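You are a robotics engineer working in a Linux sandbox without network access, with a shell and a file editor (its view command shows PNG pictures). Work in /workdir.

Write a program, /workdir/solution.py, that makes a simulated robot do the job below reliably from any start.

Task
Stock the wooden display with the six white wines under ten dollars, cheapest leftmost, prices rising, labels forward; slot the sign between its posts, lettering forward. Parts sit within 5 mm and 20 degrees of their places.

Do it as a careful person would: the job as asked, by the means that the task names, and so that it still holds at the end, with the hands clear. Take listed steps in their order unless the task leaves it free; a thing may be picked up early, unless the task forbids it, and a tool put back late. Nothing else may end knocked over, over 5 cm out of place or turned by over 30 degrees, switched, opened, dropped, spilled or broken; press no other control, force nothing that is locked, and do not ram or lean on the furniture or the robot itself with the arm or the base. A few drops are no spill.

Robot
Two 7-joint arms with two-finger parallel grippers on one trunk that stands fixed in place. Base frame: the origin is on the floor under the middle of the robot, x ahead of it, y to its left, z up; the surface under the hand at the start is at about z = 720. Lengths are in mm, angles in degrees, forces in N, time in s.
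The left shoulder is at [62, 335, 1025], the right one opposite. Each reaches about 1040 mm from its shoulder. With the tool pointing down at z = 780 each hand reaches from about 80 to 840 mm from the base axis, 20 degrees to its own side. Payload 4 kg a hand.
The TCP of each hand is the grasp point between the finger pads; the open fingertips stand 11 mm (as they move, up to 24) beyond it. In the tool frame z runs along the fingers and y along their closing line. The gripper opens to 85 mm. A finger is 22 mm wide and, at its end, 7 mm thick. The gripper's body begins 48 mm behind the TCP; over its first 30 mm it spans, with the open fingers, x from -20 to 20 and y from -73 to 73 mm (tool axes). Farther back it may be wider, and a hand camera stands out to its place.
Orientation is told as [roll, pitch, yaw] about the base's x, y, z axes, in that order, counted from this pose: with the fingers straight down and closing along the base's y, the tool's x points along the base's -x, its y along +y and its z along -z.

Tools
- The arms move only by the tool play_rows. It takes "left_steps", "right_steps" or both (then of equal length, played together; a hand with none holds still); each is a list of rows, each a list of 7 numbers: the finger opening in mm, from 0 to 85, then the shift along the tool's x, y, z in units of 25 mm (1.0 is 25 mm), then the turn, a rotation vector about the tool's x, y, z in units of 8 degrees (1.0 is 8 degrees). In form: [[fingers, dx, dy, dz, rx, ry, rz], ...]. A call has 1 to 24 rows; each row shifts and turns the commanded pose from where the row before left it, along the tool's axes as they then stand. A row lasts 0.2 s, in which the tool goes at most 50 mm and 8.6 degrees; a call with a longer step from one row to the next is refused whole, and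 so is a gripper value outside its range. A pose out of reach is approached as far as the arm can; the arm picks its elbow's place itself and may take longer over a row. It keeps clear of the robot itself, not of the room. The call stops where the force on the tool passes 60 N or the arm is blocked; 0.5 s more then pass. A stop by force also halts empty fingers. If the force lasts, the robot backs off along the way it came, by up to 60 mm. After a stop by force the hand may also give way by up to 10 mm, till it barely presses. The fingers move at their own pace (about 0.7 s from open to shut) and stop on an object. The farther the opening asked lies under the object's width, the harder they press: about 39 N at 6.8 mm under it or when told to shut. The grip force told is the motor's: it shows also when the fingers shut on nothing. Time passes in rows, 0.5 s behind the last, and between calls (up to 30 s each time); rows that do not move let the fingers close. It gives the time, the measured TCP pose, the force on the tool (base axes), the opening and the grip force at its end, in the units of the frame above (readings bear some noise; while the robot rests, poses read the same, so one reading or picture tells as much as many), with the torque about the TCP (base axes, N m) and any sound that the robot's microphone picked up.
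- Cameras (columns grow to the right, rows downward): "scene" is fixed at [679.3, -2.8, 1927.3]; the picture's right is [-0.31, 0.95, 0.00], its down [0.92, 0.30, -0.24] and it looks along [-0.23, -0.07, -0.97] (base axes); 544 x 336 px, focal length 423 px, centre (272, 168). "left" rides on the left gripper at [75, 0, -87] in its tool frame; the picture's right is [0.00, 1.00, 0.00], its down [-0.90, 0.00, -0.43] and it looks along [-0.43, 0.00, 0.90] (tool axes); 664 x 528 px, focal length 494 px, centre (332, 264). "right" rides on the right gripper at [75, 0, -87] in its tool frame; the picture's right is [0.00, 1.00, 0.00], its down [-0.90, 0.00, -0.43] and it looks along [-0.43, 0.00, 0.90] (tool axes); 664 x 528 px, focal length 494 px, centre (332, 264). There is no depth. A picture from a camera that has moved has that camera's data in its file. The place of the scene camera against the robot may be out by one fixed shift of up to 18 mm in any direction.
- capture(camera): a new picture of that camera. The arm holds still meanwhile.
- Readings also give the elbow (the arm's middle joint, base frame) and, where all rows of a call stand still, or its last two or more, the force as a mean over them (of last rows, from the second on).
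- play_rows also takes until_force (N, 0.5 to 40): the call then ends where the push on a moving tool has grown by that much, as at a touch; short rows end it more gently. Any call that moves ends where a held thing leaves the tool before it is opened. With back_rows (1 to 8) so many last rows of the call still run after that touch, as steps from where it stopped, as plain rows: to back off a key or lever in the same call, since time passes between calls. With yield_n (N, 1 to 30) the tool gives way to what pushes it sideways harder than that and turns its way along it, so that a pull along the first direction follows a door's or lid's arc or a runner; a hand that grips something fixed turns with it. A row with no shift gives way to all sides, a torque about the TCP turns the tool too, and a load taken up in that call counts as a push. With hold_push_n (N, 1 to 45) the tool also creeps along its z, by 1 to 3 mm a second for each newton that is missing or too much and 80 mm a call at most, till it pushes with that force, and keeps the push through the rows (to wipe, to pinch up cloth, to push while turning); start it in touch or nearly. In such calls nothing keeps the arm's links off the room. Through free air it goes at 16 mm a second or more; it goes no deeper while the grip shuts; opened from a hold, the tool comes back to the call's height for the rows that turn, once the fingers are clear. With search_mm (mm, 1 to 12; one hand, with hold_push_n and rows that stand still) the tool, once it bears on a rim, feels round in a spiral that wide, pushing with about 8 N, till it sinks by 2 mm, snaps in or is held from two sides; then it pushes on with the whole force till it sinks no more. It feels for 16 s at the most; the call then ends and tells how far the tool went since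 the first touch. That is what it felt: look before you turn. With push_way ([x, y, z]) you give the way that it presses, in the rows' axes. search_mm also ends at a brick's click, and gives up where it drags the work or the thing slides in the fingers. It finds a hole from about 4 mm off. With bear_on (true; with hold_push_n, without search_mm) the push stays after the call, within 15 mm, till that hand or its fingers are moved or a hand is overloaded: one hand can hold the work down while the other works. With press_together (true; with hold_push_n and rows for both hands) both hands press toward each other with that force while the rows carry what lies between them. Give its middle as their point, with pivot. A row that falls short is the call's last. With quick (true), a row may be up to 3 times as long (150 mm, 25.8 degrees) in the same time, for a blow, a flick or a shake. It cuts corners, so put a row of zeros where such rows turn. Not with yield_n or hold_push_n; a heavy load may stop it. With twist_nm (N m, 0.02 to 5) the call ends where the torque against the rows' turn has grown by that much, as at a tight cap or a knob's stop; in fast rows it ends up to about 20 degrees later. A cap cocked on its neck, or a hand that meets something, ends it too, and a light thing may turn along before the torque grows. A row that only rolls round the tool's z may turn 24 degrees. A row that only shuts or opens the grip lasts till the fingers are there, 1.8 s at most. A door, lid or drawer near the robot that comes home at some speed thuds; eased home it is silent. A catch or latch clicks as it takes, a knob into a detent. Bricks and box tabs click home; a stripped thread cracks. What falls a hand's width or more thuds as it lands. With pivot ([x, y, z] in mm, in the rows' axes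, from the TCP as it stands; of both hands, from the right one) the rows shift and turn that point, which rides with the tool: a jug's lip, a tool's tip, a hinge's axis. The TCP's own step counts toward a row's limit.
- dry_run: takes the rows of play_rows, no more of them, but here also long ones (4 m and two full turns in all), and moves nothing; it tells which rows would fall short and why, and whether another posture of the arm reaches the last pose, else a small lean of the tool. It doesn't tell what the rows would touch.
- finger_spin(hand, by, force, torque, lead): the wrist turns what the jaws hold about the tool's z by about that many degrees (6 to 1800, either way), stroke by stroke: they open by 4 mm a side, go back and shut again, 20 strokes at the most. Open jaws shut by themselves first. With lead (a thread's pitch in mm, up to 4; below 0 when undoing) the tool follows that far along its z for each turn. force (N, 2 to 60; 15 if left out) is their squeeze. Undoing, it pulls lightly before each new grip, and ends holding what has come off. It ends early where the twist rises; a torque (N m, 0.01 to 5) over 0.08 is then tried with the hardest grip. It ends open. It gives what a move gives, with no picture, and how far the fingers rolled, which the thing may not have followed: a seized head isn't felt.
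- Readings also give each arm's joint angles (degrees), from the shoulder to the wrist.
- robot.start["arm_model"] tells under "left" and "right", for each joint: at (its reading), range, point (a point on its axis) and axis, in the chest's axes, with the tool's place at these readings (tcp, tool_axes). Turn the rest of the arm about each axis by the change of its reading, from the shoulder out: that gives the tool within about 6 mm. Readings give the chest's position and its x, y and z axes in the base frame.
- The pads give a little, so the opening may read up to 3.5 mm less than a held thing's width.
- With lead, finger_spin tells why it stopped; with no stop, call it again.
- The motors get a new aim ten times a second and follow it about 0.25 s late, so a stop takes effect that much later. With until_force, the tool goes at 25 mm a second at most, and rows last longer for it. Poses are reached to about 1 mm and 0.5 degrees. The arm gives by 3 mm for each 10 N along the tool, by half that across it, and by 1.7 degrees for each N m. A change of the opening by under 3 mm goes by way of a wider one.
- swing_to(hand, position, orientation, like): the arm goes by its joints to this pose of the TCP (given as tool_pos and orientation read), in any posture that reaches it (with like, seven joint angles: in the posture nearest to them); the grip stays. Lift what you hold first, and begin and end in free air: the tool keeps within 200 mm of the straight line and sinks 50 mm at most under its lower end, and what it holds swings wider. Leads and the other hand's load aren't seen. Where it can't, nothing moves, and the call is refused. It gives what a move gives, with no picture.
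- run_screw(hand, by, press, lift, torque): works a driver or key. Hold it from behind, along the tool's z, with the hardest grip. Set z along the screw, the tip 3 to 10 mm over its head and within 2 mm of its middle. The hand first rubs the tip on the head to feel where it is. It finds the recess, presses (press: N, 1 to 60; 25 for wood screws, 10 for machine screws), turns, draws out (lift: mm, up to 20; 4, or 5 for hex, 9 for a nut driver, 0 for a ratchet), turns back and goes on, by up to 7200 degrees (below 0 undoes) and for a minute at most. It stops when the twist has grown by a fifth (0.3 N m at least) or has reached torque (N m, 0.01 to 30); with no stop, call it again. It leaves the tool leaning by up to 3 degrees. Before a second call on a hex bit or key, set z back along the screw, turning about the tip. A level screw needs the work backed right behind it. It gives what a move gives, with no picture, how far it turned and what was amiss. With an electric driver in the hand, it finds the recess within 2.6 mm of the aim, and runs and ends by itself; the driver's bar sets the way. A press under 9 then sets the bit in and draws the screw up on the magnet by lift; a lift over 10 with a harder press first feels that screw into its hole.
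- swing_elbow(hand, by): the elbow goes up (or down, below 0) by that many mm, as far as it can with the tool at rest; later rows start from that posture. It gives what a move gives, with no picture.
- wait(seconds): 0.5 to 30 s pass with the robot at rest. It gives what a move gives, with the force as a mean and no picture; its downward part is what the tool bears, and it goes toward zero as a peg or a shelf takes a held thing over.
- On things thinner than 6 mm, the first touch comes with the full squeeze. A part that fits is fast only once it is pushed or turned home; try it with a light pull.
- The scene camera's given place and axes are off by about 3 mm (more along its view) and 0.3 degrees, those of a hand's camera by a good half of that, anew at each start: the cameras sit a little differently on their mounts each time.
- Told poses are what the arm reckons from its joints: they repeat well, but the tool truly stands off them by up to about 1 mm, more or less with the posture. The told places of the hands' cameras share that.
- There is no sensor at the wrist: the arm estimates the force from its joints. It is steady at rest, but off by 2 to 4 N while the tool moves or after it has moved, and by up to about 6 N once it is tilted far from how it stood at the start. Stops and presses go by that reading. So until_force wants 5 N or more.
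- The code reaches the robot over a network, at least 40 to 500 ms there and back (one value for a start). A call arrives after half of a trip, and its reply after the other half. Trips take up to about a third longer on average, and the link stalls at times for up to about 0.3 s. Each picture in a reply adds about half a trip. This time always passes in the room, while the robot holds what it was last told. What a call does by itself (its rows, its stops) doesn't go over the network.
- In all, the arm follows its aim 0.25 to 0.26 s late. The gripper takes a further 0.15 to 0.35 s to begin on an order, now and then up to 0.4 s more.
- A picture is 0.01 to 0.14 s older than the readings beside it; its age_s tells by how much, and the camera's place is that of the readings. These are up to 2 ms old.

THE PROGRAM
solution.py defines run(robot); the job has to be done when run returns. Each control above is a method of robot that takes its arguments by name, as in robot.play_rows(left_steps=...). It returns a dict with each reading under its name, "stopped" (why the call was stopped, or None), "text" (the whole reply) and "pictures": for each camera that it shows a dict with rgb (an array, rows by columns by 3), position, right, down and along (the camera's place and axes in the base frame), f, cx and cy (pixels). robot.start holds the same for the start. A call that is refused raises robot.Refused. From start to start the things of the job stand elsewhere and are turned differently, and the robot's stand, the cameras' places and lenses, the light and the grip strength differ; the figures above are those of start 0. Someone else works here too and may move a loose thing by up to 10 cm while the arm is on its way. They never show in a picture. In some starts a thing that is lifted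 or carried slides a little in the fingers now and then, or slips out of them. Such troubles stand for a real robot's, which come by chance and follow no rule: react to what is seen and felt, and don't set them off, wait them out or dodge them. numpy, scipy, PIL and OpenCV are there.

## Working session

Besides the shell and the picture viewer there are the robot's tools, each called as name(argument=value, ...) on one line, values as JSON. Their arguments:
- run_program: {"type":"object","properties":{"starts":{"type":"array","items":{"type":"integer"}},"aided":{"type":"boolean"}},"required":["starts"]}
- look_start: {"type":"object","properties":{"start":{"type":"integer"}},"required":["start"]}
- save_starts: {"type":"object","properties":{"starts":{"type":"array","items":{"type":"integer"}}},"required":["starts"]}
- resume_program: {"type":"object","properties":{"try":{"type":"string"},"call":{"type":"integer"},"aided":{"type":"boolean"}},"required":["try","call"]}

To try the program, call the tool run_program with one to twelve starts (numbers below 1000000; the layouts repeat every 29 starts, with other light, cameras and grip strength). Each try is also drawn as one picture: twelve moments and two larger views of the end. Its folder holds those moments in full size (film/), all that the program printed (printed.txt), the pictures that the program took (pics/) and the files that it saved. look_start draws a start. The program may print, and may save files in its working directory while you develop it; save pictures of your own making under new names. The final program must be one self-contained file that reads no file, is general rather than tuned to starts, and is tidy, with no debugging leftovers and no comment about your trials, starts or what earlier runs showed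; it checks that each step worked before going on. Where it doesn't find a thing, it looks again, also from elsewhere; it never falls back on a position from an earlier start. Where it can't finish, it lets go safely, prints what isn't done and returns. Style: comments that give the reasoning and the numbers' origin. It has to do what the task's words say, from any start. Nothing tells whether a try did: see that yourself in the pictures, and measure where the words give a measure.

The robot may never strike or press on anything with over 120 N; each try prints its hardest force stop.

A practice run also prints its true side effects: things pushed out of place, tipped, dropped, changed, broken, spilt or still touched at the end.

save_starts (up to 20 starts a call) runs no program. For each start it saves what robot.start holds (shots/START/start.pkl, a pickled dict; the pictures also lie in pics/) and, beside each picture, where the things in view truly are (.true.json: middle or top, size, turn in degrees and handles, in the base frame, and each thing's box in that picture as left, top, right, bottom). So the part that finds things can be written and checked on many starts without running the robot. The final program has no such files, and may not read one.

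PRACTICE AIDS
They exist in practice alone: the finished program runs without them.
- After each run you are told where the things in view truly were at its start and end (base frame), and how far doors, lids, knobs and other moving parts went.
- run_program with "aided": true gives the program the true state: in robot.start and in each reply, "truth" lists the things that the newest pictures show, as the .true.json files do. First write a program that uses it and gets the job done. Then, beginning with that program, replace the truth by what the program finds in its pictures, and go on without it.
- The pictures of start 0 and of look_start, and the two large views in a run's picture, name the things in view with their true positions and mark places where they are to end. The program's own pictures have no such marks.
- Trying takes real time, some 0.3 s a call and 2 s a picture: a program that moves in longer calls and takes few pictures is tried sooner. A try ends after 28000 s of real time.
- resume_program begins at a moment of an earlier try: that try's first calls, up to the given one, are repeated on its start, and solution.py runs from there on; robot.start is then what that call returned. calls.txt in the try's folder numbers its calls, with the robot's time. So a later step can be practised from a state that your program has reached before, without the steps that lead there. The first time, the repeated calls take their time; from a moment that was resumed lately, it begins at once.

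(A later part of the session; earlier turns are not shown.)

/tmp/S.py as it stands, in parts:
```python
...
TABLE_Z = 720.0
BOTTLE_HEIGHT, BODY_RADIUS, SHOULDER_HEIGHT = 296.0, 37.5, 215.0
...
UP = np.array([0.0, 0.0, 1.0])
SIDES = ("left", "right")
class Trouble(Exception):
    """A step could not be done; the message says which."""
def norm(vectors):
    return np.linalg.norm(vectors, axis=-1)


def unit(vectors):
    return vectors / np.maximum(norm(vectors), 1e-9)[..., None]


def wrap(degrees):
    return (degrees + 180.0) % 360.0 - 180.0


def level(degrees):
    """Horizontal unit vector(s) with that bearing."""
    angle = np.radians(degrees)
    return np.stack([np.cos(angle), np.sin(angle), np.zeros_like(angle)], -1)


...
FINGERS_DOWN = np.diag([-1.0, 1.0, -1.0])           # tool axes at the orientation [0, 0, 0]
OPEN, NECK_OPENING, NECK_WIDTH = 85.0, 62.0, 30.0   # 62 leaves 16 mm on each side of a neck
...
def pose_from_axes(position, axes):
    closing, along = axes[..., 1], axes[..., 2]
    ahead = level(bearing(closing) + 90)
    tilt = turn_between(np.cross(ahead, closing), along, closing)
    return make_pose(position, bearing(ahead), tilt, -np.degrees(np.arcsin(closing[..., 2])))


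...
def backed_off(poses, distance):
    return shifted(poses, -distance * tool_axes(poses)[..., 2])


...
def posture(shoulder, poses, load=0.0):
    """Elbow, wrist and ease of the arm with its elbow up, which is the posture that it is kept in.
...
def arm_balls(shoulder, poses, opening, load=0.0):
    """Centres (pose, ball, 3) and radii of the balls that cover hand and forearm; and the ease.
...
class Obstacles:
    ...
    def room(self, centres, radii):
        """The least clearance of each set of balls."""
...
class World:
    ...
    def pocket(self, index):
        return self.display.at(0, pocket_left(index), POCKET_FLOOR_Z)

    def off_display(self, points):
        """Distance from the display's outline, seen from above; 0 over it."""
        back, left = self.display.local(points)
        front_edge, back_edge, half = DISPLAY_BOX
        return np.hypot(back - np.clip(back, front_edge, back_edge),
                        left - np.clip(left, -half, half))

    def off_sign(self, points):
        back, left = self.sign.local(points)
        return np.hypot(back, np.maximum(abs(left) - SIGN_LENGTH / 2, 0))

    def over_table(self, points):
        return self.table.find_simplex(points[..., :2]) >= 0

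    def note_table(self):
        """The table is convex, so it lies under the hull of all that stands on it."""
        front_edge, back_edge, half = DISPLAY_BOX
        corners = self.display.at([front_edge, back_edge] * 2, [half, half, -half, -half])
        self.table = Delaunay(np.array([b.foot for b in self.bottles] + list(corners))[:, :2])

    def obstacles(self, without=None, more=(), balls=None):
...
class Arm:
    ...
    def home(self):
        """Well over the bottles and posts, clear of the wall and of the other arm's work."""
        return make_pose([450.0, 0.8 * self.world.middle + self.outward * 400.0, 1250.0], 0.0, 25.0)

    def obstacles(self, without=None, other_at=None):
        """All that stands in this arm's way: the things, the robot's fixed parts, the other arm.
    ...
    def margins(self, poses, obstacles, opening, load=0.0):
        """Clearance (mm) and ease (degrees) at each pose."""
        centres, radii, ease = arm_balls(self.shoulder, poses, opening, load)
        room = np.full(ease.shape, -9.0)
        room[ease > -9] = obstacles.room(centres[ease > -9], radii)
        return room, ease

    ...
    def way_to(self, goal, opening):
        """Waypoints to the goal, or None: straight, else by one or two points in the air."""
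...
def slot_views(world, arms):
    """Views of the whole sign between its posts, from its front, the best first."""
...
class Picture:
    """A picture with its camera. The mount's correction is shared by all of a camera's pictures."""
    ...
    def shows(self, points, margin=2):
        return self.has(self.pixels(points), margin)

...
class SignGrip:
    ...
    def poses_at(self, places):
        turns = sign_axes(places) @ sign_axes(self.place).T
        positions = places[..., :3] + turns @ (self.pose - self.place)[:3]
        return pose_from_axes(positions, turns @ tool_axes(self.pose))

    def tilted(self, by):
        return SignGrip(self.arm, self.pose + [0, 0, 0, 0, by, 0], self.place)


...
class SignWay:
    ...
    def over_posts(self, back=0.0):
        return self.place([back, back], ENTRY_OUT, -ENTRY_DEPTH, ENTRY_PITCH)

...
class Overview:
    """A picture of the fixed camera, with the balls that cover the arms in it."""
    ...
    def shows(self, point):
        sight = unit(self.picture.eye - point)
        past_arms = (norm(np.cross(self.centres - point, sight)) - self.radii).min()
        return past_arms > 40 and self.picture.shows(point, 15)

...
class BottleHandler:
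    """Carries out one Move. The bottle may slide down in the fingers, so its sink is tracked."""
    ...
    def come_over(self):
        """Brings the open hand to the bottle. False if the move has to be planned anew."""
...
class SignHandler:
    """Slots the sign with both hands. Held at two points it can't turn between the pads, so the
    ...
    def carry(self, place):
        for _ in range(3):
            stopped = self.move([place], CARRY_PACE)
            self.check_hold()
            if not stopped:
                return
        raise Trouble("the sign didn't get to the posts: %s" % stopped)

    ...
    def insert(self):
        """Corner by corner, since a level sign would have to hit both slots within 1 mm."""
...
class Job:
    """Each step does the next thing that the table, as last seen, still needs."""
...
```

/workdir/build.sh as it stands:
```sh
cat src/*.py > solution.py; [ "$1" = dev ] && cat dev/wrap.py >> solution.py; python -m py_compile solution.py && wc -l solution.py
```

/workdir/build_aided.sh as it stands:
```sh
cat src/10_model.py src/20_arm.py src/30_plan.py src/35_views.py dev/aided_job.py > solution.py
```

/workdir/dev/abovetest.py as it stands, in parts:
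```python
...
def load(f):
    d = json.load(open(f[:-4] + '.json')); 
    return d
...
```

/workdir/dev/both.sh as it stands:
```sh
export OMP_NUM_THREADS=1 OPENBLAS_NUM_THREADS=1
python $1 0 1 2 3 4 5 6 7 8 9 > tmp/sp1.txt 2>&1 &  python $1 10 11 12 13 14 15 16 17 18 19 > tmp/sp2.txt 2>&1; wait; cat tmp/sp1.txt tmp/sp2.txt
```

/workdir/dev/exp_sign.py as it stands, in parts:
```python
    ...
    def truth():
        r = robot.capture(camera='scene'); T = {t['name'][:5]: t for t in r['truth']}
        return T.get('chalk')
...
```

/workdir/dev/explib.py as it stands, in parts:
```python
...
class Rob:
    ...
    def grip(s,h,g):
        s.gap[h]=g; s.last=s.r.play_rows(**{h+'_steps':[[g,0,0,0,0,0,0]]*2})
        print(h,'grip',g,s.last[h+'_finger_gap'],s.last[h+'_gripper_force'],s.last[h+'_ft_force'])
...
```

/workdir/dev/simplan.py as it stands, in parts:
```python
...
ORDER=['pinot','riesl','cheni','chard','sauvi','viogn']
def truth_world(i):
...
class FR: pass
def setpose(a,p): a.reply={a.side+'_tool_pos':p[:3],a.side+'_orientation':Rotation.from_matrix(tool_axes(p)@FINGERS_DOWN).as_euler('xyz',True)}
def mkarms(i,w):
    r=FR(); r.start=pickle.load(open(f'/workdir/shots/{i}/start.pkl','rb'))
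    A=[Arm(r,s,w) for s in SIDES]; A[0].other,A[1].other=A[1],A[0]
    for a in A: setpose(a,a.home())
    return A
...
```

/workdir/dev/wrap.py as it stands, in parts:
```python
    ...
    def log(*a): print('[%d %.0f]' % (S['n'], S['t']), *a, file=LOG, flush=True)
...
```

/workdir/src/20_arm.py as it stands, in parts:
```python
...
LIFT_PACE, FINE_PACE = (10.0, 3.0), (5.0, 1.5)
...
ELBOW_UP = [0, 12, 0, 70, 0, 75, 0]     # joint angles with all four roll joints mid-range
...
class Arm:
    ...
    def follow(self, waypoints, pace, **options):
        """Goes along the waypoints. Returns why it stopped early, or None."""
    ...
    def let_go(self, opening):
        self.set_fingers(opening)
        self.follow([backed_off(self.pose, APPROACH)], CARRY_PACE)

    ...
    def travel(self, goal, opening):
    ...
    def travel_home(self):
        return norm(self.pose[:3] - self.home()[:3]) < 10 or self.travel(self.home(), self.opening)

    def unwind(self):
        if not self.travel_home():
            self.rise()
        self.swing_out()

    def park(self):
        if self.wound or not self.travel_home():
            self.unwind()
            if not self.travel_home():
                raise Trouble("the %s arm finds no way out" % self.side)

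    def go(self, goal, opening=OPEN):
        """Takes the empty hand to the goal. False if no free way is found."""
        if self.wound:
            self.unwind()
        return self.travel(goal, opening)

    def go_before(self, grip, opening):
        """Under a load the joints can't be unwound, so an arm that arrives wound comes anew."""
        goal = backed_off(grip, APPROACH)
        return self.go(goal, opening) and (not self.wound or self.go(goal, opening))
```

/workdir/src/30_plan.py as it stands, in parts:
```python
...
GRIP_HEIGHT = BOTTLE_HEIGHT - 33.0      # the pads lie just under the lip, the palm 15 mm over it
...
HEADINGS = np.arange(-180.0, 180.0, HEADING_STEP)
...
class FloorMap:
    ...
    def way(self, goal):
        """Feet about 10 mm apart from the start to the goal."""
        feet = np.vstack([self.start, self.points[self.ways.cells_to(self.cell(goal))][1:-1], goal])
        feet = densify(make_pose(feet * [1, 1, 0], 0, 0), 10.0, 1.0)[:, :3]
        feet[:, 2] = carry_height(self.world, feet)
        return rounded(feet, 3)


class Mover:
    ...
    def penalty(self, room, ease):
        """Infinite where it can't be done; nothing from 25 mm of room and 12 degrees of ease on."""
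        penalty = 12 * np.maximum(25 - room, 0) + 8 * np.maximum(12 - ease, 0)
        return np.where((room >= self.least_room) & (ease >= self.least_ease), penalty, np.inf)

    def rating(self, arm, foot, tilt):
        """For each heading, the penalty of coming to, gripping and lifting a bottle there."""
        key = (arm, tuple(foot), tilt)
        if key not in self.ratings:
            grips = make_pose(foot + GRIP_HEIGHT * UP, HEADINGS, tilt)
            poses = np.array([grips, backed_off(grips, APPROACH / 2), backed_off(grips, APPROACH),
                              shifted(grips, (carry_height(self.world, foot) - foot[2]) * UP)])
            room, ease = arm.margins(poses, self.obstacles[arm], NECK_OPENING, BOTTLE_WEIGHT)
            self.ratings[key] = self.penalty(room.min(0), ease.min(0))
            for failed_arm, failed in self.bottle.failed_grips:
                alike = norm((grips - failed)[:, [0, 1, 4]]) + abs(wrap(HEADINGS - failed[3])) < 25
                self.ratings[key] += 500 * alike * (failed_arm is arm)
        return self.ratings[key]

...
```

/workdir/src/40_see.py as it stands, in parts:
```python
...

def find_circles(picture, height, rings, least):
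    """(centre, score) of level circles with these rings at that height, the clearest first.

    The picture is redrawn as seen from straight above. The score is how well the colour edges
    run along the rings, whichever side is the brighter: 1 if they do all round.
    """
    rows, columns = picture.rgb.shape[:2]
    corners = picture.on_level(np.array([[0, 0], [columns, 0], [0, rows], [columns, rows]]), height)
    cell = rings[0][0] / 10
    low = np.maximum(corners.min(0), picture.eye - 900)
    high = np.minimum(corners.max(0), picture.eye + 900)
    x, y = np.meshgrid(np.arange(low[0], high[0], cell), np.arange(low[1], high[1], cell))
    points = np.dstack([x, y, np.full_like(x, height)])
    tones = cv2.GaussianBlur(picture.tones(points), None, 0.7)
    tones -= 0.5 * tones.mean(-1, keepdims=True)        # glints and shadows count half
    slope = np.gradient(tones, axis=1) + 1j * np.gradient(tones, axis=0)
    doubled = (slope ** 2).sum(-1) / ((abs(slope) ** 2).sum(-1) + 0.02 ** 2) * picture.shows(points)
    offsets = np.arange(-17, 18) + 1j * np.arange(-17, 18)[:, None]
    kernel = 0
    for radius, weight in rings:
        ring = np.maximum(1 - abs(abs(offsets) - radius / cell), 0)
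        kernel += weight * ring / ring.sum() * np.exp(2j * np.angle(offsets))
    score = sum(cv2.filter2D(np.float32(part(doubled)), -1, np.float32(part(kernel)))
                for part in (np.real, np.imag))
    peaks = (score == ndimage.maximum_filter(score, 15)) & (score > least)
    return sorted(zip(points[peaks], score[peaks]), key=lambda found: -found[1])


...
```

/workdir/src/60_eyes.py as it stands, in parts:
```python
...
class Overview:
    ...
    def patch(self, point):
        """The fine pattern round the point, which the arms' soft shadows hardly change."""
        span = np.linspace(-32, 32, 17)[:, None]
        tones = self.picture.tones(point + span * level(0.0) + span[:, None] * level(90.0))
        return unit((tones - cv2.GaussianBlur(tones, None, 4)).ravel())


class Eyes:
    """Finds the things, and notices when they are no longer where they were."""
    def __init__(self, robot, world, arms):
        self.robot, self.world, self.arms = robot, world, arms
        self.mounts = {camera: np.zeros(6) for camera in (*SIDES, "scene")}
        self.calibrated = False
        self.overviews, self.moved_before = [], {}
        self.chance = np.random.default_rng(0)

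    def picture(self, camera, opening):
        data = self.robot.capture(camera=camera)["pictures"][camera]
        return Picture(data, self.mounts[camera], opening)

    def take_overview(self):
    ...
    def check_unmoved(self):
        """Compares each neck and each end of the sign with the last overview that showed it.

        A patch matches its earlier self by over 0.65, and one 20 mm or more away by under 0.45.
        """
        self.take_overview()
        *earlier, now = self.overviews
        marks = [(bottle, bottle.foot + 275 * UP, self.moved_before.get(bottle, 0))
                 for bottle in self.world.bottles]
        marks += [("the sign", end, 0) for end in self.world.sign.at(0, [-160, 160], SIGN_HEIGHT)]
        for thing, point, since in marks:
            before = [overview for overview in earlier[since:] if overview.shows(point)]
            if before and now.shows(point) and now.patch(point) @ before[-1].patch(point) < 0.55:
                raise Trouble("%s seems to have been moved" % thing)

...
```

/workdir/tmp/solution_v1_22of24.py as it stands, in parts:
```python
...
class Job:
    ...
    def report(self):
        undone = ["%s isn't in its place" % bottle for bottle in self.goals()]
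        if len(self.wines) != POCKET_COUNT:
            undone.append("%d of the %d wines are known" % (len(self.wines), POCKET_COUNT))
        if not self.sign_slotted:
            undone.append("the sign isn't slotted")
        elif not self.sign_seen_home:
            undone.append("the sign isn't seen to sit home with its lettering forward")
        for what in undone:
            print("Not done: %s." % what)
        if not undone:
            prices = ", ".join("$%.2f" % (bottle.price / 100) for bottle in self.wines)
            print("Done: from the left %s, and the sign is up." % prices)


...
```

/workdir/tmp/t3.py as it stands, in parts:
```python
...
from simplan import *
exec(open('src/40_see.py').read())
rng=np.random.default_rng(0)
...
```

View /workdir/tmp/alarms.png

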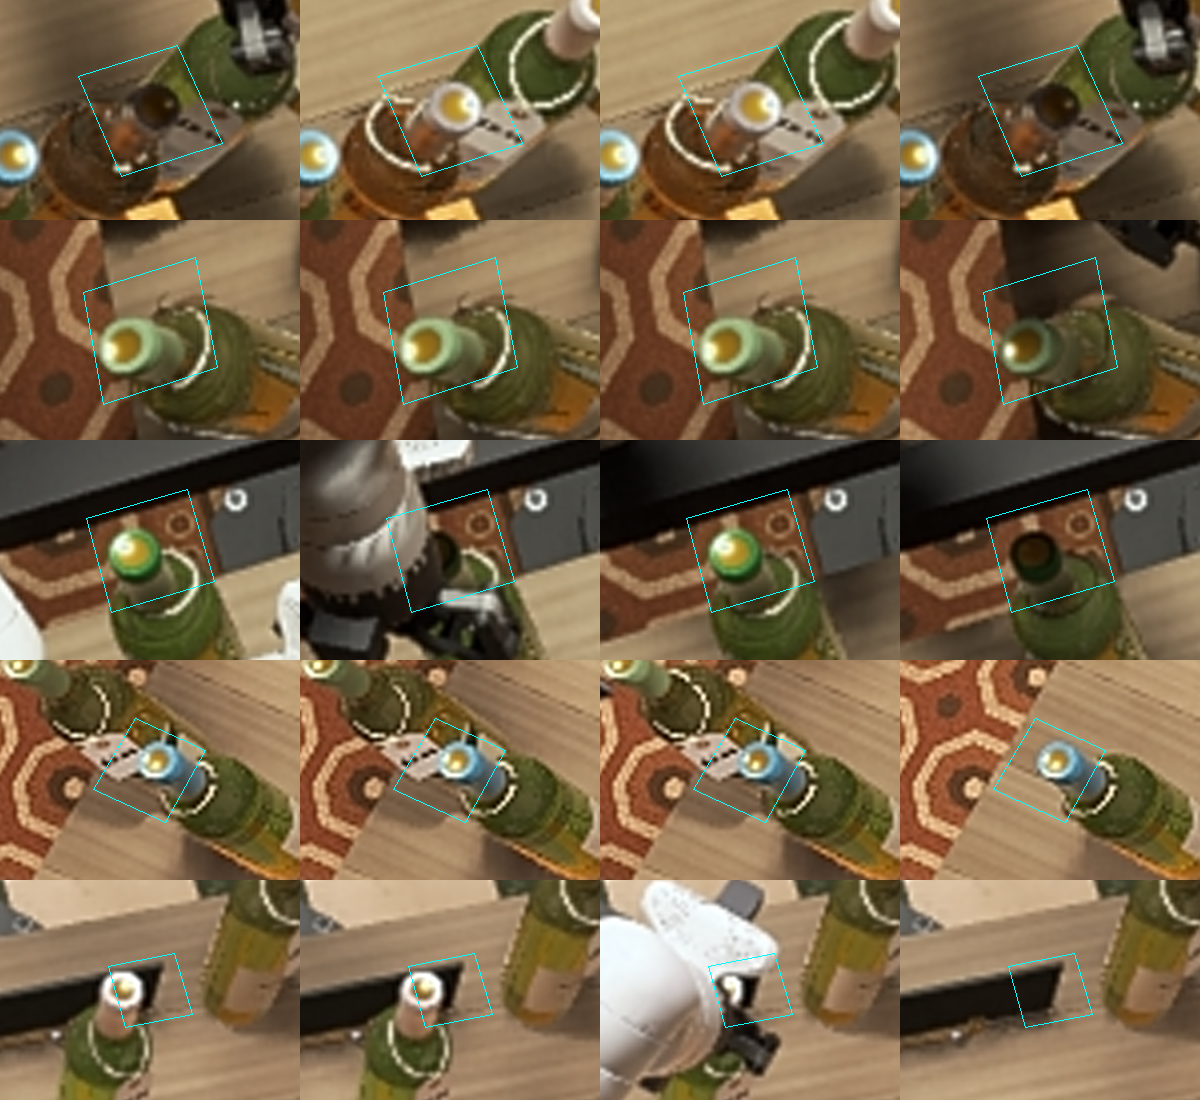

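```bash
cd /workdir && cat > dev/patchtest.py <<'E'
import sys, json, glob, pickle, re, os
sys.path.insert(0, '/tmp'); os.system('cat /workdir/src/*.py > /tmp/S.py')
import S, numpy as np, cv2
from S import *
from PIL import Image
np.set_printoptions(suppress=True, precision=2, linewidth=200)
def pic(f):
    d = json.load(open(f[:-4] + '.json')); d = d.get('camera', d); d['rgb'] = np.array(Image.open(f).convert('RGB')); return S.Picture(d, np.zeros(6), np.inf)
SH = {'left': np.array([62, 335, 1025.]), 'right': np.array([62, -335, 1025.])}
def tones(P, p, n=17, half=32):
    span = np.linspace(-half, half, n)[:, None]
    return P.tones(p + span * level(0.0) + span[:, None] * level(90.0))
def A(P, p):
    t = tones(P, p); return unit((t - cv2.GaussianBlur(t, None, 4)).ravel())
def B(P, p, eps=0.05, n=25):
    t = tones(P, p, n); t -= 0.5 * t.mean(-1, keepdims=True)
    s = np.gradient(t, axis=1) + 1j * np.gradient(t, axis=0)
    d = (s ** 2).sum(-1) / ((abs(s) ** 2).sum(-1) + eps ** 2); d = d - d.mean()
    return unit(np.r_[d.real.ravel(), d.imag.ravel()])
def C(P, p):
    t = tones(P, p); t -= t.mean(-1, keepdims=True); return unit((t - cv2.GaussianBlur(t, None, 4)).ravel())
def E(P, p):
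    t = tones(P, p, 25); t -= 0.8 * t.mean(-1, keepdims=True); return unit(np.tanh((t - cv2.GaussianBlur(t, None, 2)) / 0.05).ravel())
M = {'A': A, 'B.02': lambda P, p: B(P, p, .02), 'B.05': B, 'B.1': lambda P, p: B(P, p, .1), 'C': C, 'E': E}
same, best, gone, shift = [], [], [], []
rng = np.random.default_rng(0)
for run in sorted(glob.glob('/workdir/runs/04[14]_*')):
    shots = pickle.load(open(run + '/shots.pkl', 'rb'))
    files = sorted(glob.glob(run + '/pics/*.png'), key=lambda f: int(os.path.basename(f).split('_')[0]))[-len(shots):]
    T, hist = {}, {}
    for f, s in zip(files, shots):
        T.update({t['name']: t for t in s[2]})
        if s[0] != 'scene': continue
        c, r = [], []
        for side, (pose, _) in s[3].items():
            b = arm_balls(SH[side], pose, 85); e = posture(SH[side], pose)[0]
            c += [*b[0], e, (e + SH[side]) / 2]; r += [*b[1], 60, 110]
        O = Overview(pic(f), np.array(c), np.array(r))
        for t in s[2]:
            if 'chalk' in t['name']: marks = [(k, np.array([t['centre'][0], t['centre'][1] + k, 821.])) for k in (-160, 160)] if t['centre'][2] < 800 else []
            else: marks = [(0, np.array([*t['centre'][:2], t['foot_top_z'][0] + 275]) - 6 * level(t['yaw'] - 90.))]
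            for k, p in marks:
                H = hist.setdefault((t['name'], k), [])
                if H and norm(H[-1][0] - p) > 3:
                    if O.shows(H[-1][0]) and norm(H[-1][0] - p) > 20:
                        g = np.array([[m(O.picture, H[-1][0]) @ h[1][i] for i, m in enumerate(M.values())] for h in H]); gone.append(g.max(0))
                    H.clear()
                if not O.shows(p): continue
                v = [m(O.picture, p) for m in M.values()]
                if H:
                    g = np.array([[a @ b for a, b in zip(v, h[1])] for h in H]); same.append(g[-1]); best.append(g.max(0))
                    q = p + rng.uniform(12, 40) * level(rng.uniform(0, 360)); w = [m(O.picture, q) for m in M.values()]
                    shift.append(np.array([[a @ b for a, b in zip(w, h[1])] for h in H]).max(0))
                H.append((p, v))
same, best, gone, shift = map(np.array, (same, best, gone, shift))
print(list(M), len(same), len(gone))
print('last lowest'); print(np.sort(same, 0)[:6]); print('best lowest'); print(np.sort(best, 0)[:6]); print('gone highest'); print(-np.sort(-gone, 0)[:4]); print('shift 100/99.5/99/95'); print(np.percentile(shift, [100, 99.5, 99, 95], axis=0))
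E
python dev/patchtest.py
```

```text
['A', 'B.02', 'B.05', 'B.1', 'C', 'E'] 3605 85
last lowest
[[0.29 0.4  0.37 0.35 0.33 0.06]
 [0.38 0.42 0.55 0.56 0.41 0.5 ]
 [0.39 0.52 0.57 0.59 0.45 0.57]
 [0.43 0.54 0.6  0.6  0.5  0.58]
 [0.44 0.54 0.6  0.6  0.53 0.58]
 [0.49 0.54 0.61 0.63 0.54 0.59]]
best lowest
[[0.29 0.42 0.37 0.35 0.33 0.06]
 [0.39 0.54 0.6  0.59 0.51 0.51]
 [0.44 0.56 0.6  0.6  0.52 0.58]
 [0.49 0.56 0.61 0.63 0.53 0.61]
 [0.56 0.57 0.61 0.63 0.62 0.61]
 [0.6  0.59 0.61 0.65 0.63 0.62]]
gone highest
[[0.75 0.53 0.54 0.57 0.69 0.69]
 [0.69 0.46 0.47 0.48 0.66 0.63]
 [0.6  0.43 0.47 0.48 0.64 0.6 ]
 [0.56 0.42 0.42 0.44 0.61 0.53]]
shift 100/99.5/99/95
[[0.85 0.42 0.54 0.59 0.72 0.81]
 [0.72 0.29 0.34 0.4  0.56 0.49]
 [0.66 0.26 0.32 0.32 0.5  0.4 ]
 [0.32 0.18 0.19 0.19 0.3  0.14]]
```

```bash
cd /workdir && ls dev; sed -n 1,60p dev/fake.py 2>/dev/null
```

```text
__pycache__
abovetest.py
aided_job.py
alarms.py
both.sh
capdata.py
capstat.py
data.py
exp_pivot.py
exp_sign.py
exp_sign2.py
exp_swing.py
explib.py
geo.py
iksim.py
load.py
mont.py
patchtest.py
preset.py
signtest.py
simplan.py
simrobot.py
sinkdata.py
sinktest.py
survtest.py
survtest2.py
t_block.py
t_elbow.py
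t_x.py
vis.py
white.py
wrap.py
```

```bash
cd /workdir && python - <<'E'
def sub(f, a, b):
    f = 'src/' + f
    s = open(f).read(); assert s.count(a) == 1, (f, a); open(f, 'w').write(s.replace(a, b))
sub('40_see.py', '''def find_circles(picture, height, rings, least):
''', '''def colour_edges(tones, faint):
    """Each cell's edge as a complex number. Its angle is twice the edge's, and so the same
    whichever side is the brighter. Its size nears 1 where the slope is well over the faint one."""
    tones = tones - 0.5 * tones.mean(-1, keepdims=True)     # glints and shadows count half
    slope = np.gradient(tones, axis=1) + 1j * np.gradient(tones, axis=0)
    return (slope ** 2).sum(-1) / ((abs(slope) ** 2).sum(-1) + faint ** 2)


def find_circles(picture, height, rings, least):
''')
sub('40_see.py', '''    run along the rings, whichever side is the brighter: 1 if they do all round.
''', '''    run along the rings: 1 if they do all round.
''')
sub('40_see.py', '''    tones -= 0.5 * tones.mean(-1, keepdims=True)        # glints and shadows count half
    slope = np.gradient(tones, axis=1) + 1j * np.gradient(tones, axis=0)
    doubled = (slope ** 2).sum(-1) / ((abs(slope) ** 2).sum(-1) + 0.02 ** 2) * picture.shows(points)
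''', '''    edges = colour_edges(tones, 0.02) * picture.shows(points)
''')
sub('40_see.py', "np.float32(part(doubled))", "np.float32(part(edges))")
sub('60_eyes.py', '''        """The fine pattern round the point, which the arms' soft shadows hardly change."""
        span = np.linspace(-32, 32, 17)[:, None]
        tones = self.picture.tones(point + span * level(0.0) + span[:, None] * level(90.0))
        return unit((tones - cv2.GaussianBlur(tones, None, 4)).ravel())
''', '''        """The edges round the point, which stay when an arm's shadow turns a bright cap dark.
        The patch reaches 32 mm: a cap's radius, and the 18 mm that the camera may be off."""
        span = np.linspace(-32, 32, 25)[:, None]
        tones = self.picture.tones(point + span * level(0.0) + span[:, None] * level(90.0))
        edges = colour_edges(tones, 0.05).ravel()
        return unit(edges - edges.mean())

    def likeness(self, other, point):
        return np.vdot(self.patch(point), other.patch(point)).real
''')
sub('60_eyes.py', '''        """Compares each neck and each end of the sign with the last overview that showed it.

        A patch matches its earlier self by over 0.65, and one 20 mm or more away by under 0.45.
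        """
''', '''        """Compares each neck and each end of the sign with the overviews that showed it.

        A patch matches its earlier self by over 0.55, and one 12 mm or more away by under 0.35.
        Any earlier overview will do, so that no false alarm is given twice.
        """
''')
sub('60_eyes.py', '''            before = [overview for overview in earlier[since:] if overview.shows(point)]
            if before and now.shows(point) and now.patch(point) @ before[-1].patch(point) < 0.55:
''', '''            before = [old for old in earlier[since:] if old.shows(point)][::-1]
            if before and now.shows(point) and all(now.likeness(old, point) < 0.5 for old in before):
''')
sub('60_eyes.py', '''            self.overviews, self.moved_before = [], {}
            self.take_overview()
''', '''            self.take_overview()
''')
E
awk 'length > 100 {print FILENAME":"FNR": "$0}' src/*.py; sed -n 1,80p dev/simplan.py; sed -n 1,80p dev/simrobot.py
```

```text
src/60_eyes.py:70:             if before and now.shows(point) and all(now.likeness(old, point) < 0.5 for old in before):
import sys,pickle,json,time,glob
src=''.join(open(f'/workdir/src/{n}').read() for n in ['10_model.py','20_arm.py','30_plan.py','35_views.py'])
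exec(src)
ORDER=['pinot','riesl','cheni','chard','sauvi','viogn']
def truth_world(i):
    T={}
    for c in ['scene','left','right']:
        for t in json.load(open(f'/workdir/shots/{i}/pics/000_{c}.true.json'))['things']: T[t['name'][:5]]=t
    s=np.array(T['chalk']['centre'][:2])
    for n,(x,y,yaw) in {'merlo':(-26,378,-76),'musca':(-26,-248,-114),'gamay':(-25,-506,-130),'semil':(165,487,-60)}.items():
        T.setdefault(n,{'centre':[s[0]+x,s[1]+y,868],'yaw':yaw})
    w=World(); w.names={}
    for n,t in T.items():
        if n=='chalk': continue
        b=Bottle(np.array([*t['centre'][:2],720.])-6*level(t['yaw']-90.),wrap(t['yaw']-90.)); w.bottles.append(b); w.names[n]=b
    w.sign=Frame(np.array([*s,726.]),0.); w.display=Frame(np.array([s[0]+210,s[1],0.]),0.); w.note_table()
    return w
class FR: pass
def setpose(a,p): a.reply={a.side+'_tool_pos':p[:3],a.side+'_orientation':Rotation.from_matrix(tool_axes(p)@FINGERS_DOWN).as_euler('xyz',True)}
def mkarms(i,w):
    r=FR(); r.start=pickle.load(open(f'/workdir/shots/{i}/start.pkl','rb'))
    A=[Arm(r,s,w) for s in SIDES]; A[0].other,A[1].other=A[1],A[0]
    for a in A: setpose(a,a.home())
    return A
if __name__=='__main__':
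  for i in map(int,sys.argv[1:]):
    w=truth_world(i); A=mkarms(i,w); t0=time.time(); log=[]
    todo={w.names[n]:k for k,n in enumerate(ORDER)}
    for it in range(14):
        if not todo: break
        M={b:Mover(w,A,b) for b in todo}
        P=[(M[b].plan_from_here(w.pocket(k),180.),b) for b,k in todo.items()]
        P=[p for p in P if p[0]]
        if P: m,b=min(P,key=lambda p:p[0].cost-600*(w.display.local(p[1].foot)[0]>60)); k=todo.pop(b); tag='D'
        else:
            for b,k in todo.items():
                m=M[b].plan_by_rest_spot(w.pocket(k),180.)
                if m: break
            tag='S'
            if not m: log.append('FAIL'); break
        ok=m.arm.way_to(backed_off(m.grip,APPROACH),85) is not None
        log.append(f"{tag}{k}{m.arm.side[0]} t{m.grip[4]:.0f} {m.grip[3]:.0f}>{m.carry[-1,3]:.0f} c{m.cost:.0f}{'' if ok else ' NOWAY'}")
        b.foot=m.goal; b.facing=m.facing
    print(i,'%.0fs'%(time.time()-t0),' | '.join(log))
"""Kinematic stand-in for the robot: least-norm IK, swing_elbow, swing_to."""
import sys
exec(open('/workdir/dev/simplan.py').read().split("if __name__")[0])
exec('class K'+open('/workdir/dev/iksim.py').read().split('class K')[1].split("if __name__")[0])
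class Sim:
    def __init__(s,i,wall):
        s.start=pickle.load(open(f'/workdir/shots/{i}/start.pkl','rb')); s.K={a:K(s.start['arm_model'][a]) for a in SIDES}
        s.q={a:s.K[a].at.copy() for a in SIDES}; s.wall=wall; s.ev=[]; s.n={'rows':0,'elbow':0,'to':0}; s.tag=''; s.worst=0
    def rep(s):
        r={'stopped':None}
        for a in SIDES:
            t,R,J,e=s.K[a].fk(s.q[a]); r[a+'_tool_pos']=t; r[a+'_orientation']=Rotation.from_matrix(R@FINGERS_DOWN).as_euler('xyz',True); r[a+'_elbow']=e; r[a+'_joint angles']=s.q[a].copy()
        return r
    def note(s,t):
        if (s.tag,t) not in s.ev: s.ev.append((s.tag,t))
    def play_rows(s,left_steps=None,right_steps=None,**k):
        a='left' if left_steps else 'right'; Kk=s.K[a]; t,R,_,_=Kk.fk(s.q[a]); s.n['rows']+=1
        for r in left_steps or right_steps:
            r=np.array(r); assert norm(r[1:4])*25<=50 and norm(r[4:])*8<=8.6,r
            d=R@r[1:4]*12.5
            for _ in range(2):
                t=t+d; R=R@Rotation.from_rotvec(r[4:]*4,degrees=True).as_matrix()
                p=pose_from_axes(t,R); s.q[a]=q=Kk.run(s.q[a],[p])[-1]
            e=Kk.fk(q)[3]; s.worst=max(s.worst,norm(e-posture(Kk.P[1],p)[0]))
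            if e[1]+60>s.wall: s.note('WALL')
            for j in np.flatnonzero(abs(q)>[175,126,175,145,175,117,190]): s.note(f'{a[0]}J{j+1}')
        return s.rep()
    def swing_elbow(s,hand,by):
        Kk=s.K[hand]; s.n['elbow']+=1; q=s.q[hand]; t,R,J,e=Kk.fk(q); p=pose_from_axes(t,R); m=posture(Kk.P[1],p)[0]
        for _ in range(150):
            t,R,J,e=Kk.fk(q)
            if norm(e-m)<35: break
            n=np.linalg.svd(J)[2][-1]*2
            if Kk.fk(q+n*.05)[3][2]<Kk.fk(q-n*.05)[3][2]: n=-n
            q2=Kk.run(q+n,[p],it=1)[-1]
            if (abs(q2)>[175,126,175,145,175,117,190]).any(): break
            q=q2
        s.q[hand]=q; return s.rep()
    def swing_to(s,hand,position,orientation,like):
        s.n['to']+=1; p=pose_from_axes(np.array(position),Rotation.from_euler('xyz',orientation,degrees=True).as_matrix()@FINGERS_DOWN)
        s.q[hand]=s.K[hand].run(like,[p],it=30)[-1]; return s.rep()
def job(i):
    w=truth_world(i); R=Sim(i,w.display.origin[1]+625); A=[Arm(R,s,w) for s in SIDES]; A[0].other,A[1].other=A[1],A[0]
    for a in A: a.swing_home()
    for a in A:
        R.tag='survey'
        for x,l,z,h,sl in SURVEY:
            if not a.go(camera_pose([x,w.display.origin[1]+l*a.outward,z],h*a.outward,sl)): R.note('noway')
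        a.park()
    views=[]
    for n,b in w.names.items():
        V=tag_views(w,A,b,b.foot,b.facing)
        if V: views.append((V[0][1].side,V[0][2][3],n,V))
    for _,_,n,V in sorted(views,key=lambda v:v[:2]):
        R.tag='tag '+n
        for _,a,p in V[:40:8]:
            a.other.park()
            if a.go(p): break
            R.note('noway')
    todo={w.names[n]:k for k,n in enumerate(ORDER)}; offs=[]
    while todo:
        M={b:Mover(w,A,b) for b in todo}
        P=[p for p in [(M[b].plan_from_here(w.pocket(k),180.),b) for b,k in todo.items()] if p[0]]
        if P: m,b=min(P,key=lambda p:p[0].cost-600*(w.display.local(p[1].foot)[0]>60))
        else:
            for b,k in todo.items():
                m=M[b].plan_by_rest_spot(w.pocket(k),180.)
                if m: break
        a=m.arm; R.tag='go%d'%todo[b]; a.other.park()
        if not a.go(backed_off(m.grip,APPROACH),NECK_OPENING): R.note('noway')
        R.tag='carry%d'%todo[b]; a.follow([m.grip],CARRY_PACE); offs.append(round(R.q[a.side][2])); a.opening=30; a.follow(m.carry,CARRY_PACE)
        a.follow([shifted(a.pose,-34*UP)],FINE_PACE); a.opening=62; a.follow([backed_off(a.pose,APPROACH)],CARRY_PACE)
        b.foot=m.goal; b.facing=m.facing
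        if b.in_pocket: todo.pop(b)
    R.tag='end'
    for a in A: a.park()
    print(i,R.n,'worst %.0f'%R.worst,offs,R.ev,flush=True)
if __name__=='__main__':
    for i in map(int,sys.argv[1:]): job(i)
```

save_starts(starts=[20,21,22,23,24,25,26,27,28])

```text
shots/20: start.pkl, pics/000_scene.true.json, pics/000_right.true.json, pics/000_left.true.json
shots/21: start.pkl, pics/000_scene.true.json, pics/000_right.true.json, pics/000_left.true.json
shots/22: start.pkl, pics/000_scene.true.json, pics/000_right.true.json, pics/000_left.true.json
shots/23: start.pkl, pics/000_scene.true.json, pics/000_right.true.json, pics/000_left.true.json
shots/24: start.pkl, pics/000_scene.true.json, pics/000_right.true.json, pics/000_left.true.json
shots/25: start.pkl, pics/000_scene.true.json, pics/000_right.true.json, pics/000_left.true.json
shots/26: start.pkl, pics/000_scene.true.json, pics/000_right.true.json, pics/000_left.true.json
shots/27: start.pkl, pics/000_scene.true.json, pics/000_right.true.json, pics/000_left.true.json
shots/28: start.pkl, pics/000_scene.true.json, pics/000_right.true.json, pics/000_left.true.json
```

```bash
cd /workdir && ls shots | tr '\n' ' '; cat > /tmp/t25.py <<'E'
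exec(open('/workdir/dev/simplan.py').read().split("if __name__")[0])
np.set_printoptions(suppress=True, precision=1, linewidth=200)
w=truth_world(25); w.in_doubt=False; A=mkarms(25,w)
for k,n in enumerate(ORDER):
    if n!='riesl': w.names[n].foot=w.pocket(k); w.names[n].facing=180.
a=A[0]; goal=backed_off(np.array([561,-157,983,-25,30,0.]),75)
print('goal', a.margins(goal[None], a.obstacles(), 62), a.margins(goal[None], a.obstacles(), 85))
print('from home', a.way_to(goal,62))
setpose(a,np.array([525,32,1075,111,0,0.]))
print('start', a.margins(a.pose[None], a.obstacles(), 62))
print('from there', a.way_to(goal,62))
print('to home', a.way_to(a.home(),62))
E
python /tmp/t25.py
```

```text
0 1 10 11 12 13 14 15 16 17 18 19 2 20 21 22 23 24 25 26 27 28 3 4 5 6 7 8 9 goal (array([21.8]), array([41.3])) (array([15.8]), array([41.3]))
from home [array([ 450.,  532., 1250.,   -0.,   25.,    0.]), array([ 428.9,  482.6, 1285.7,   13. ,   31.9,    0. ]), array([ 519. , -113.7, 1095.6,  -35.3,   36.7,    0. ]), array([ 527. , -141.2, 1048. ,  -25. ,   30. ,    0. ])]
start (array([19.6]), array([15.9]))
from there None
to home [array([ 525.,   32., 1075.,  111.,    0.,   -0.]), array([ 450.,  532., 1250.,    0.,   25.,    0.])]
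```

```bash
cd /workdir && python - <<'E'
def sub(f, a, b):
    f = 'src/' + f
    s = open(f).read(); assert s.count(a) == 1, (f, a); open(f, 'w').write(s.replace(a, b))
sub('60_eyes.py', '''            before = [old for old in earlier[since:] if old.shows(point)][::-1]
            if before and now.shows(point) and all(now.likeness(old, point) < 0.5 for old in before):
''', '''            before = [old for old in earlier[since:] if old.shows(point) and now.shows(point)]
            if before and all(now.likeness(old, point) < 0.5 for old in reversed(before)):
''')
sub('20_arm.py', '''        """Takes the empty hand to the goal. False if no free way is found."""
        if self.wound:
            self.unwind()
        return self.travel(goal, opening)
''', '''        """Takes the empty hand to the goal, if need be by way of home. False if it finds no way."""
        if self.wound:
            self.unwind()
        return self.travel(goal, opening) or (self.travel_home() and self.travel(goal, opening))
''')
sub('30_plan.py', '''            self.ratings[key] = self.penalty(room.min(0), ease.min(0))
            for failed_arm, failed in self.bottle.failed_grips:
                alike = norm((grips - failed)[:, [0, 1, 4]]) + abs(wrap(HEADINGS - failed[3])) < 25
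                self.ratings[key] += 500 * alike * (failed_arm is arm)
''', '''            failures = sum(norm((grips - failed)[:, [0, 1, 4]]) + abs(wrap(HEADINGS - failed[3])) < 25
                           for failed_arm, failed in self.bottle.failed_grips if failed_arm is arm)
            self.ratings[key] = self.penalty(room.min(0), ease.min(0)) + np.where(
                failures < 2, 500 * failures, np.inf)
''')
sub('30_plan.py', '''        """For each heading, the penalty of coming to, gripping and lifting a bottle there."""
''', '''        """For each heading, the penalty of coming to, gripping and lifting a bottle there.
        A grip like one that has failed is a last resort; after two failures it is ruled out."""
''')
s=open('src/30_plan.py').read()
s=s.replace('''            failures = sum(norm((grips - failed)[:, [0, 1, 4]]) + abs(wrap(HEADINGS - failed[3])) < 25
                           for failed_arm, failed in self.bottle.failed_grips if failed_arm is arm)
            self.ratings[key] = self.penalty(room.min(0), ease.min(0)) + np.where(
                failures < 2, 500 * failures, np.inf)
''','''            failures = sum(norm((grips - old)[:, [0, 1, 4]]) + abs(wrap(HEADINGS - old[3])) < 25
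                           for hand, old in self.bottle.failed_grips if hand is arm)
            doubt = np.where(failures < 2, 500 * failures, np.inf)
            self.ratings[key] = self.penalty(room.min(0), ease.min(0)) + doubt
''')
open('src/30_plan.py','w').write(s)
E
awk 'length > 100 {print FILENAME":"FNR": "$0}' src/*.py
cat > dev/simjob.py <<'E'
"""The real Job and planners, with a robot that follows rows exactly and eyes that know the truth."""
import sys, os, pickle, json, time, glob, io, contextlib
os.environ['OMP_NUM_THREADS'] = os.environ['OPENBLAS_NUM_THREADS'] = '1'
exec(''.join(open(f).read() for f in sorted(glob.glob('/workdir/src/*.py'))))
exec('ORDER' + open('/workdir/dev/simplan.py').read().split('ORDER', 1)[1].split('class FR')[0])
PRICES = dict(zip(ORDER + ['musca', 'semil'], [599, 699, 749, 849, 899, 979, 1099, 1249]))
class Robot:
    class Refused(Exception): pass
    def __init__(s, i):
        s.start = pickle.load(open(f'/workdir/shots/{i}/start.pkl', 'rb'))
        s.t = {a: np.array(s.start[a + '_tool_pos'], float) for a in SIDES}
        s.R = {a: Rotation.from_euler('xyz', s.start[a + '_orientation'], degrees=True).as_matrix() @ FINGERS_DOWN for a in SIDES}
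    def rep(s):
        r = {'stopped': None}
        for a in SIDES:
            r[a + '_tool_pos'] = s.t[a]; r[a + '_orientation'] = Rotation.from_matrix(s.R[a] @ FINGERS_DOWN).as_euler('xyz', True); r[a + '_joint angles'] = ELBOW_UP
            r[a + '_elbow'] = posture(s.arms[SIDES.index(a)].shoulder, pose_from_axes(s.t[a], s.R[a]))[0]
        return r
    def play_rows(s, **k):
        for a in SIDES:
            for r in k.get(a + '_steps', []):
                r = np.array(r); s.t[a] = s.t[a] + s.R[a] @ r[1:4] * 25; s.R[a] = s.R[a] @ Rotation.from_rotvec(r[4:] * 8, degrees=True).as_matrix()
        return s.rep()
    def swing_elbow(s, **k): return s.rep()
    def swing_to(s, hand, position, orientation, like):
        s.t[hand] = np.array(position); s.R[hand] = Rotation.from_euler('xyz', orientation, degrees=True).as_matrix() @ FINGERS_DOWN; return s.rep()
def trial(i, seed, slip, shove):
    rng = np.random.default_rng([i, seed]); T = truth_world(i); log = []; robot = Robot(i)
    for n, b in T.names.items():
        b.foot = b.foot + np.r_[rng.normal(0, .5, 2), 0]; b.facing = wrap(b.facing + rng.normal(0, 2)); b.white = n in PRICES; b.name = n
    if shove:
        for _ in range(200):
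            b = T.names[rng.choice(ORDER)]; p = b.foot + rng.uniform(30, 100) * level(rng.uniform(0, 360))
            if T.obstacles(b).cylinders is not None and min(norm(p - o.foot) for o in T.bottles if o is not b) > 105 and T.off_display(p) > 55 and T.off_sign(p) > 65 and T.over_table(p):
                b.foot = p; log.append('shove ' + b.name); break
    def survey(e):
        w = e.world
        for a in e.arms: a.park()
        w.bottles, w.display, w.sign, w.in_doubt = T.bottles, T.display, T.sign, False; w.note_table()
        for a in e.arms: a.park()
    def read_tag(e, b, views):
        tried = []
        for _, arm, pose in views:
            if len(tried) < 4 and all(norm(pose[:3] - o[:3]) > 60 for o in tried):
                tried.append(pose); arm.other.park()
                if arm.go(pose): b.price = PRICES[b.name]; return
                log.append('noview')
        b.tag_tried = True
    def seen(e):
        tried = []
        for _, arm, pose in slot_views(e.world, e.arms):
            if len(tried) < 3 and all(norm(pose[:3] - o[:3]) > 60 for o in tried):
                tried.append(pose); arm.other.park()
                if arm.go(pose): return True
        return False
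    Eyes.survey, Eyes.read_tag, Eyes.check_unmoved, Eyes.look_closely, Eyes.see_slotted_sign = survey, read_tag, lambda e: None, lambda e, a, b: (0, 0), seen
    def handle(h):
        m, b, w = h.move, h.bottle, h.world
        if not h.come_over(): log.append('NOWAY' + b.name[:3]); return
        h.arm.follow([m.grip], FINE_PACE); feet = m.carry[:, :3] * [1, 1, 0] + TABLE_Z * UP
        ok = np.flatnonzero((w.off_display(feet) > BODY_RADIUS + 5) & (w.off_sign(feet) > 55) & w.over_table(feet))
        k = rng.choice(ok) if len(ok) and rng.random() < slip else None
        h.arm.follow(m.carry[:len(m.carry) if k is None else k + 1], FINE_PACE)
        foot = m.goal if k is None else feet[k]
        h.arm.follow([np.r_[foot + GRIP_HEIGHT * UP, h.arm.pose[3:]]], FINE_PACE); h.arm.let_go(NECK_OPENING)
        b.foot, b.facing, b.tag_tried = foot, m.facing if k is None else wrap(b.facing + m.carry[k, 3] - m.grip[3]), False
        log.append(b.name[:3] + ('' if b.in_pocket else '~' if k is None else '!'))
        if k is not None: raise Trouble('slip')
    BottleHandler.run = handle
    def sign(h):
        if not all(g.arm.go_before(g.pose, OPEN) for g in h.grips): log.append('NOWAYsign'); return False
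        for g in h.grips: g.arm.follow([g.tilted(h.way.retilt).poses_at(h.way.over_posts())], FINE_PACE); g.arm.opening = OPEN
        log.append('sign%d/%d' % (h.way.lean, h.way.retilt)); return True
    SignHandler.run = sign
    init = Job.__dict__.get('_init') or Job.__init__; Job._init = init
    def job_init(j, r): init(j, r); robot.arms = j.arms
    Job.__init__ = job_init
    out = io.StringIO(); t0 = time.time()
    with contextlib.redirect_stdout(out): run(robot)
    lines = [l for l in out.getvalue().split('\n') if l and 'Trouble: slip' not in l and not l.startswith('Done')]
    print(i, seed, 'OK' if 'Done: from' in out.getvalue() else 'FAIL', '%.0fs' % (time.time() - t0), ' '.join(log)[:200], list(dict.fromkeys(lines))[:3] or '', flush=True)
    return T
if __name__ == '__main__':
    seed, slip, shove = int(sys.argv[1]), float(sys.argv[2]), int(sys.argv[3])
    for i in map(int, sys.argv[4:]) if sys.argv[4:] else range(29): trial(i, seed, slip, shove)
E
(timeout 560 python dev/simjob.py 0 0 0 > tmp/sim0.txt 2>&1 &) ; timeout 560 python dev/simjob.py 1 0.4 1 > tmp/sim1.txt 2>&1; cat tmp/sim0.txt; echo; cat tmp/sim1.txt
```

```text
0 0 OK 35s vio sau pin cha che rie~ rie sign6/0 
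1 0 OK 29s cha vio pin che rie~ rie sau~ sau sign6/0 
2 0 OK 29s vio rie cha pin che sau sign6/0 
3 0 OK 28s che pin sau vio cha rie sign9/0 
4 0 OK 35s pin~ vio sau pin che rie~ rie cha~ cha sign6/0 
5 0 OK 23s cha vio pin che sau rie~ rie sign6/21 
6 0 OK 27s vio che pin cha rie sau~ sau sign6/0 
7 0 OK 32s vio cha pin sau che rie sign6/0 
8 0 OK 27s pin cha vio che sau rie sign6/0 
9 0 OK 28s pin sau vio che cha rie~ rie sign9/0 
10 0 OK 28s cha vio pin che sau rie~ rie sign6/0 
11 0 OK 26s pin cha vio che sau rie sign6/0 
12 0 OK 25s vio rie cha pin che sau sign6/0 
13 0 OK 27s cha vio rie pin che sau sign6/0 
14 0 OK 30s vio cha pin che rie sau~ sau sign6/0 
15 0 OK 29s cha pin sau vio che rie sign6/0 
16 0 OK 29s pin cha vio rie che sau~ sau sign6/0 
17 0 OK 30s cha vio rie pin che sau~ sau sign6/0 
18 0 OK 30s pin cha vio rie sau che sign9/0 

0 1 OK 48s shove viogn vio pin! pin! pin che! che sau! sau! sau! sau! sau cha rie~ rie sign6/0 
1 1 OK 30s shove chard cha vio pin che rie! rie sau! sau! sau sign6/0 
2 1 OK 31s shove viogn vio rie cha pin che! che sau sign6/0 
3 1 OK 37s shove chard che pin sau! sau vio! vio! vio! vio! vio cha! cha! cha rie! rie sign9/0 
4 1 OK 33s shove viogn pin~ vio sau! sau pin che rie~ rie! cha! rie cha! cha sign6/0 
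5 1 OK 29s shove viogn cha! cha vio! vio pin che sau rie~ rie sign6/21 
6 1 OK 31s shove riesl vio che! che pin cha! cha! cha rie sau~ sau! sau sign6/0 
7 1 OK 38s shove sauvi vio! vio cha pin che! che! che sau rie sign6/0 
8 1 OK 30s shove cheni pin cha! cha vio sau che! che! che! che rie! rie sign6/0 
9 1 OK 35s shove cheni pin! pin sau vio! vio! vio che! che cha rie! rie sign9/0 
10 1 OK 30s shove viogn cha vio! vio pin! pin che sau! sau! sau rie sign6/0 
11 1 OK 30s shove chard cha pin vio! vio che sau! sau! sau rie sign6/0 
12 1 OK 36s shove viogn vio! vio rie cha! cha! cha! cha! cha pin che! che! che! che sau! sau! sau sign6/0 
13 1 OK 38s shove viogn cha vio rie! rie pin! pin! pin! pin! pin che! che sau sign6/0 
14 1 OK 32s shove chard vio cha pin che rie sau~ sau! sau sign6/0 
15 1 OK 44s shove riesl cha pin! pin vio! vio! vio sau! sau! sau rie che sign6/0 
```

```bash
cd /workdir && (python dev/simjob.py 0 0 0 $(seq 19 28) > tmp/sim0b.txt 2>&1; python dev/simjob.py 2 0.3 1 > tmp/sim2.txt 2>&1; python dev/simjob.py 4 0.3 0 > tmp/sim4.txt 2>&1) & cd /workdir; python dev/simjob.py 1 0.4 1 $(seq 16 28) > tmp/sim1b.txt 2>&1; python dev/simjob.py 3 0.3 1 > tmp/sim3.txt 2>&1; python dev/simjob.py 5 0.2 0 > tmp/sim5.txt 2>&1; wait; cat tmp/sim0b.txt; cat tmp/sim1b.txt tmp/sim[2-5].txt | grep -c " OK "; cat tmp/sim1b.txt tmp/sim[2-5].txt | grep "FAIL\|NOWAY\|noview\|Trouble\|Error"
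```

```text
Still running in the background as job /tmp/bash_jobs.1000/b92d7e8e134c (pid 9727).
```

```bash
cd /workdir; sleep 420; cat tmp/sim0b.txt; cat tmp/sim1b.txt tmp/sim[2-5].txt | grep -c " OK "; cat tmp/sim1b.txt tmp/sim[2-5].txt | grep "FAIL\|NOWAY\|noview\|Trouble\|Error"
```

```text
19 0 OK 28s cha vio che sau pin rie sign6/0 
20 0 OK 29s cha vio pin che rie sau~ sau sign6/0 
21 0 OK 34s rie vio cha pin che sau~ sau sign6/0 
22 0 OK 38s vio che pin rie cha sau~ sau sign6/0 
23 0 OK 32s noview vio rie cha pin che sau~ sau sign6/0 
24 0 OK 28s cha vio pin che sau rie sign6/0 
25 0 OK 30s cha che vio pin sau rie sign6/0 
26 0 OK 29s cha vio sau pin rie che sign6/0 
27 0 OK 31s pin che vio cha sau rie~ rie sign6/0 
28 0 OK 31s vio sau pin cha che rie~ rie sign6/0 
117
23 3 OK 42s shove viogn noview vio! vio! vio rie cha pin! pin! pin! pin! pin che sau~ sau sign6/0 
23 4 OK 40s noview vio rie! rie cha pin! pin che sau~ sau sign6/0 
```

```bash
cd /workdir; sleep 120; cat tmp/sim1b.txt tmp/sim[2-5].txt | grep -c " OK "; cat tmp/sim1b.txt tmp/sim[2-5].txt | grep "FAIL\|NOWAY\|Trouble\|Error"; pgrep -f simjob; sh build.sh dev; python - <<'E'
import random
random.seed(5)
print([l + 29 * random.randrange(100, 30000) for l in (25, 26, 20, 28, 21, 22, 23, 24, 27, 14, 4, 5)])
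E
```

```text
124
9995
10048
2219 solution.py
[594844, 245656, 707794, 343620, 758545, 659018, 802569, 706000, 622512, 506586, 30454, 801449]
```

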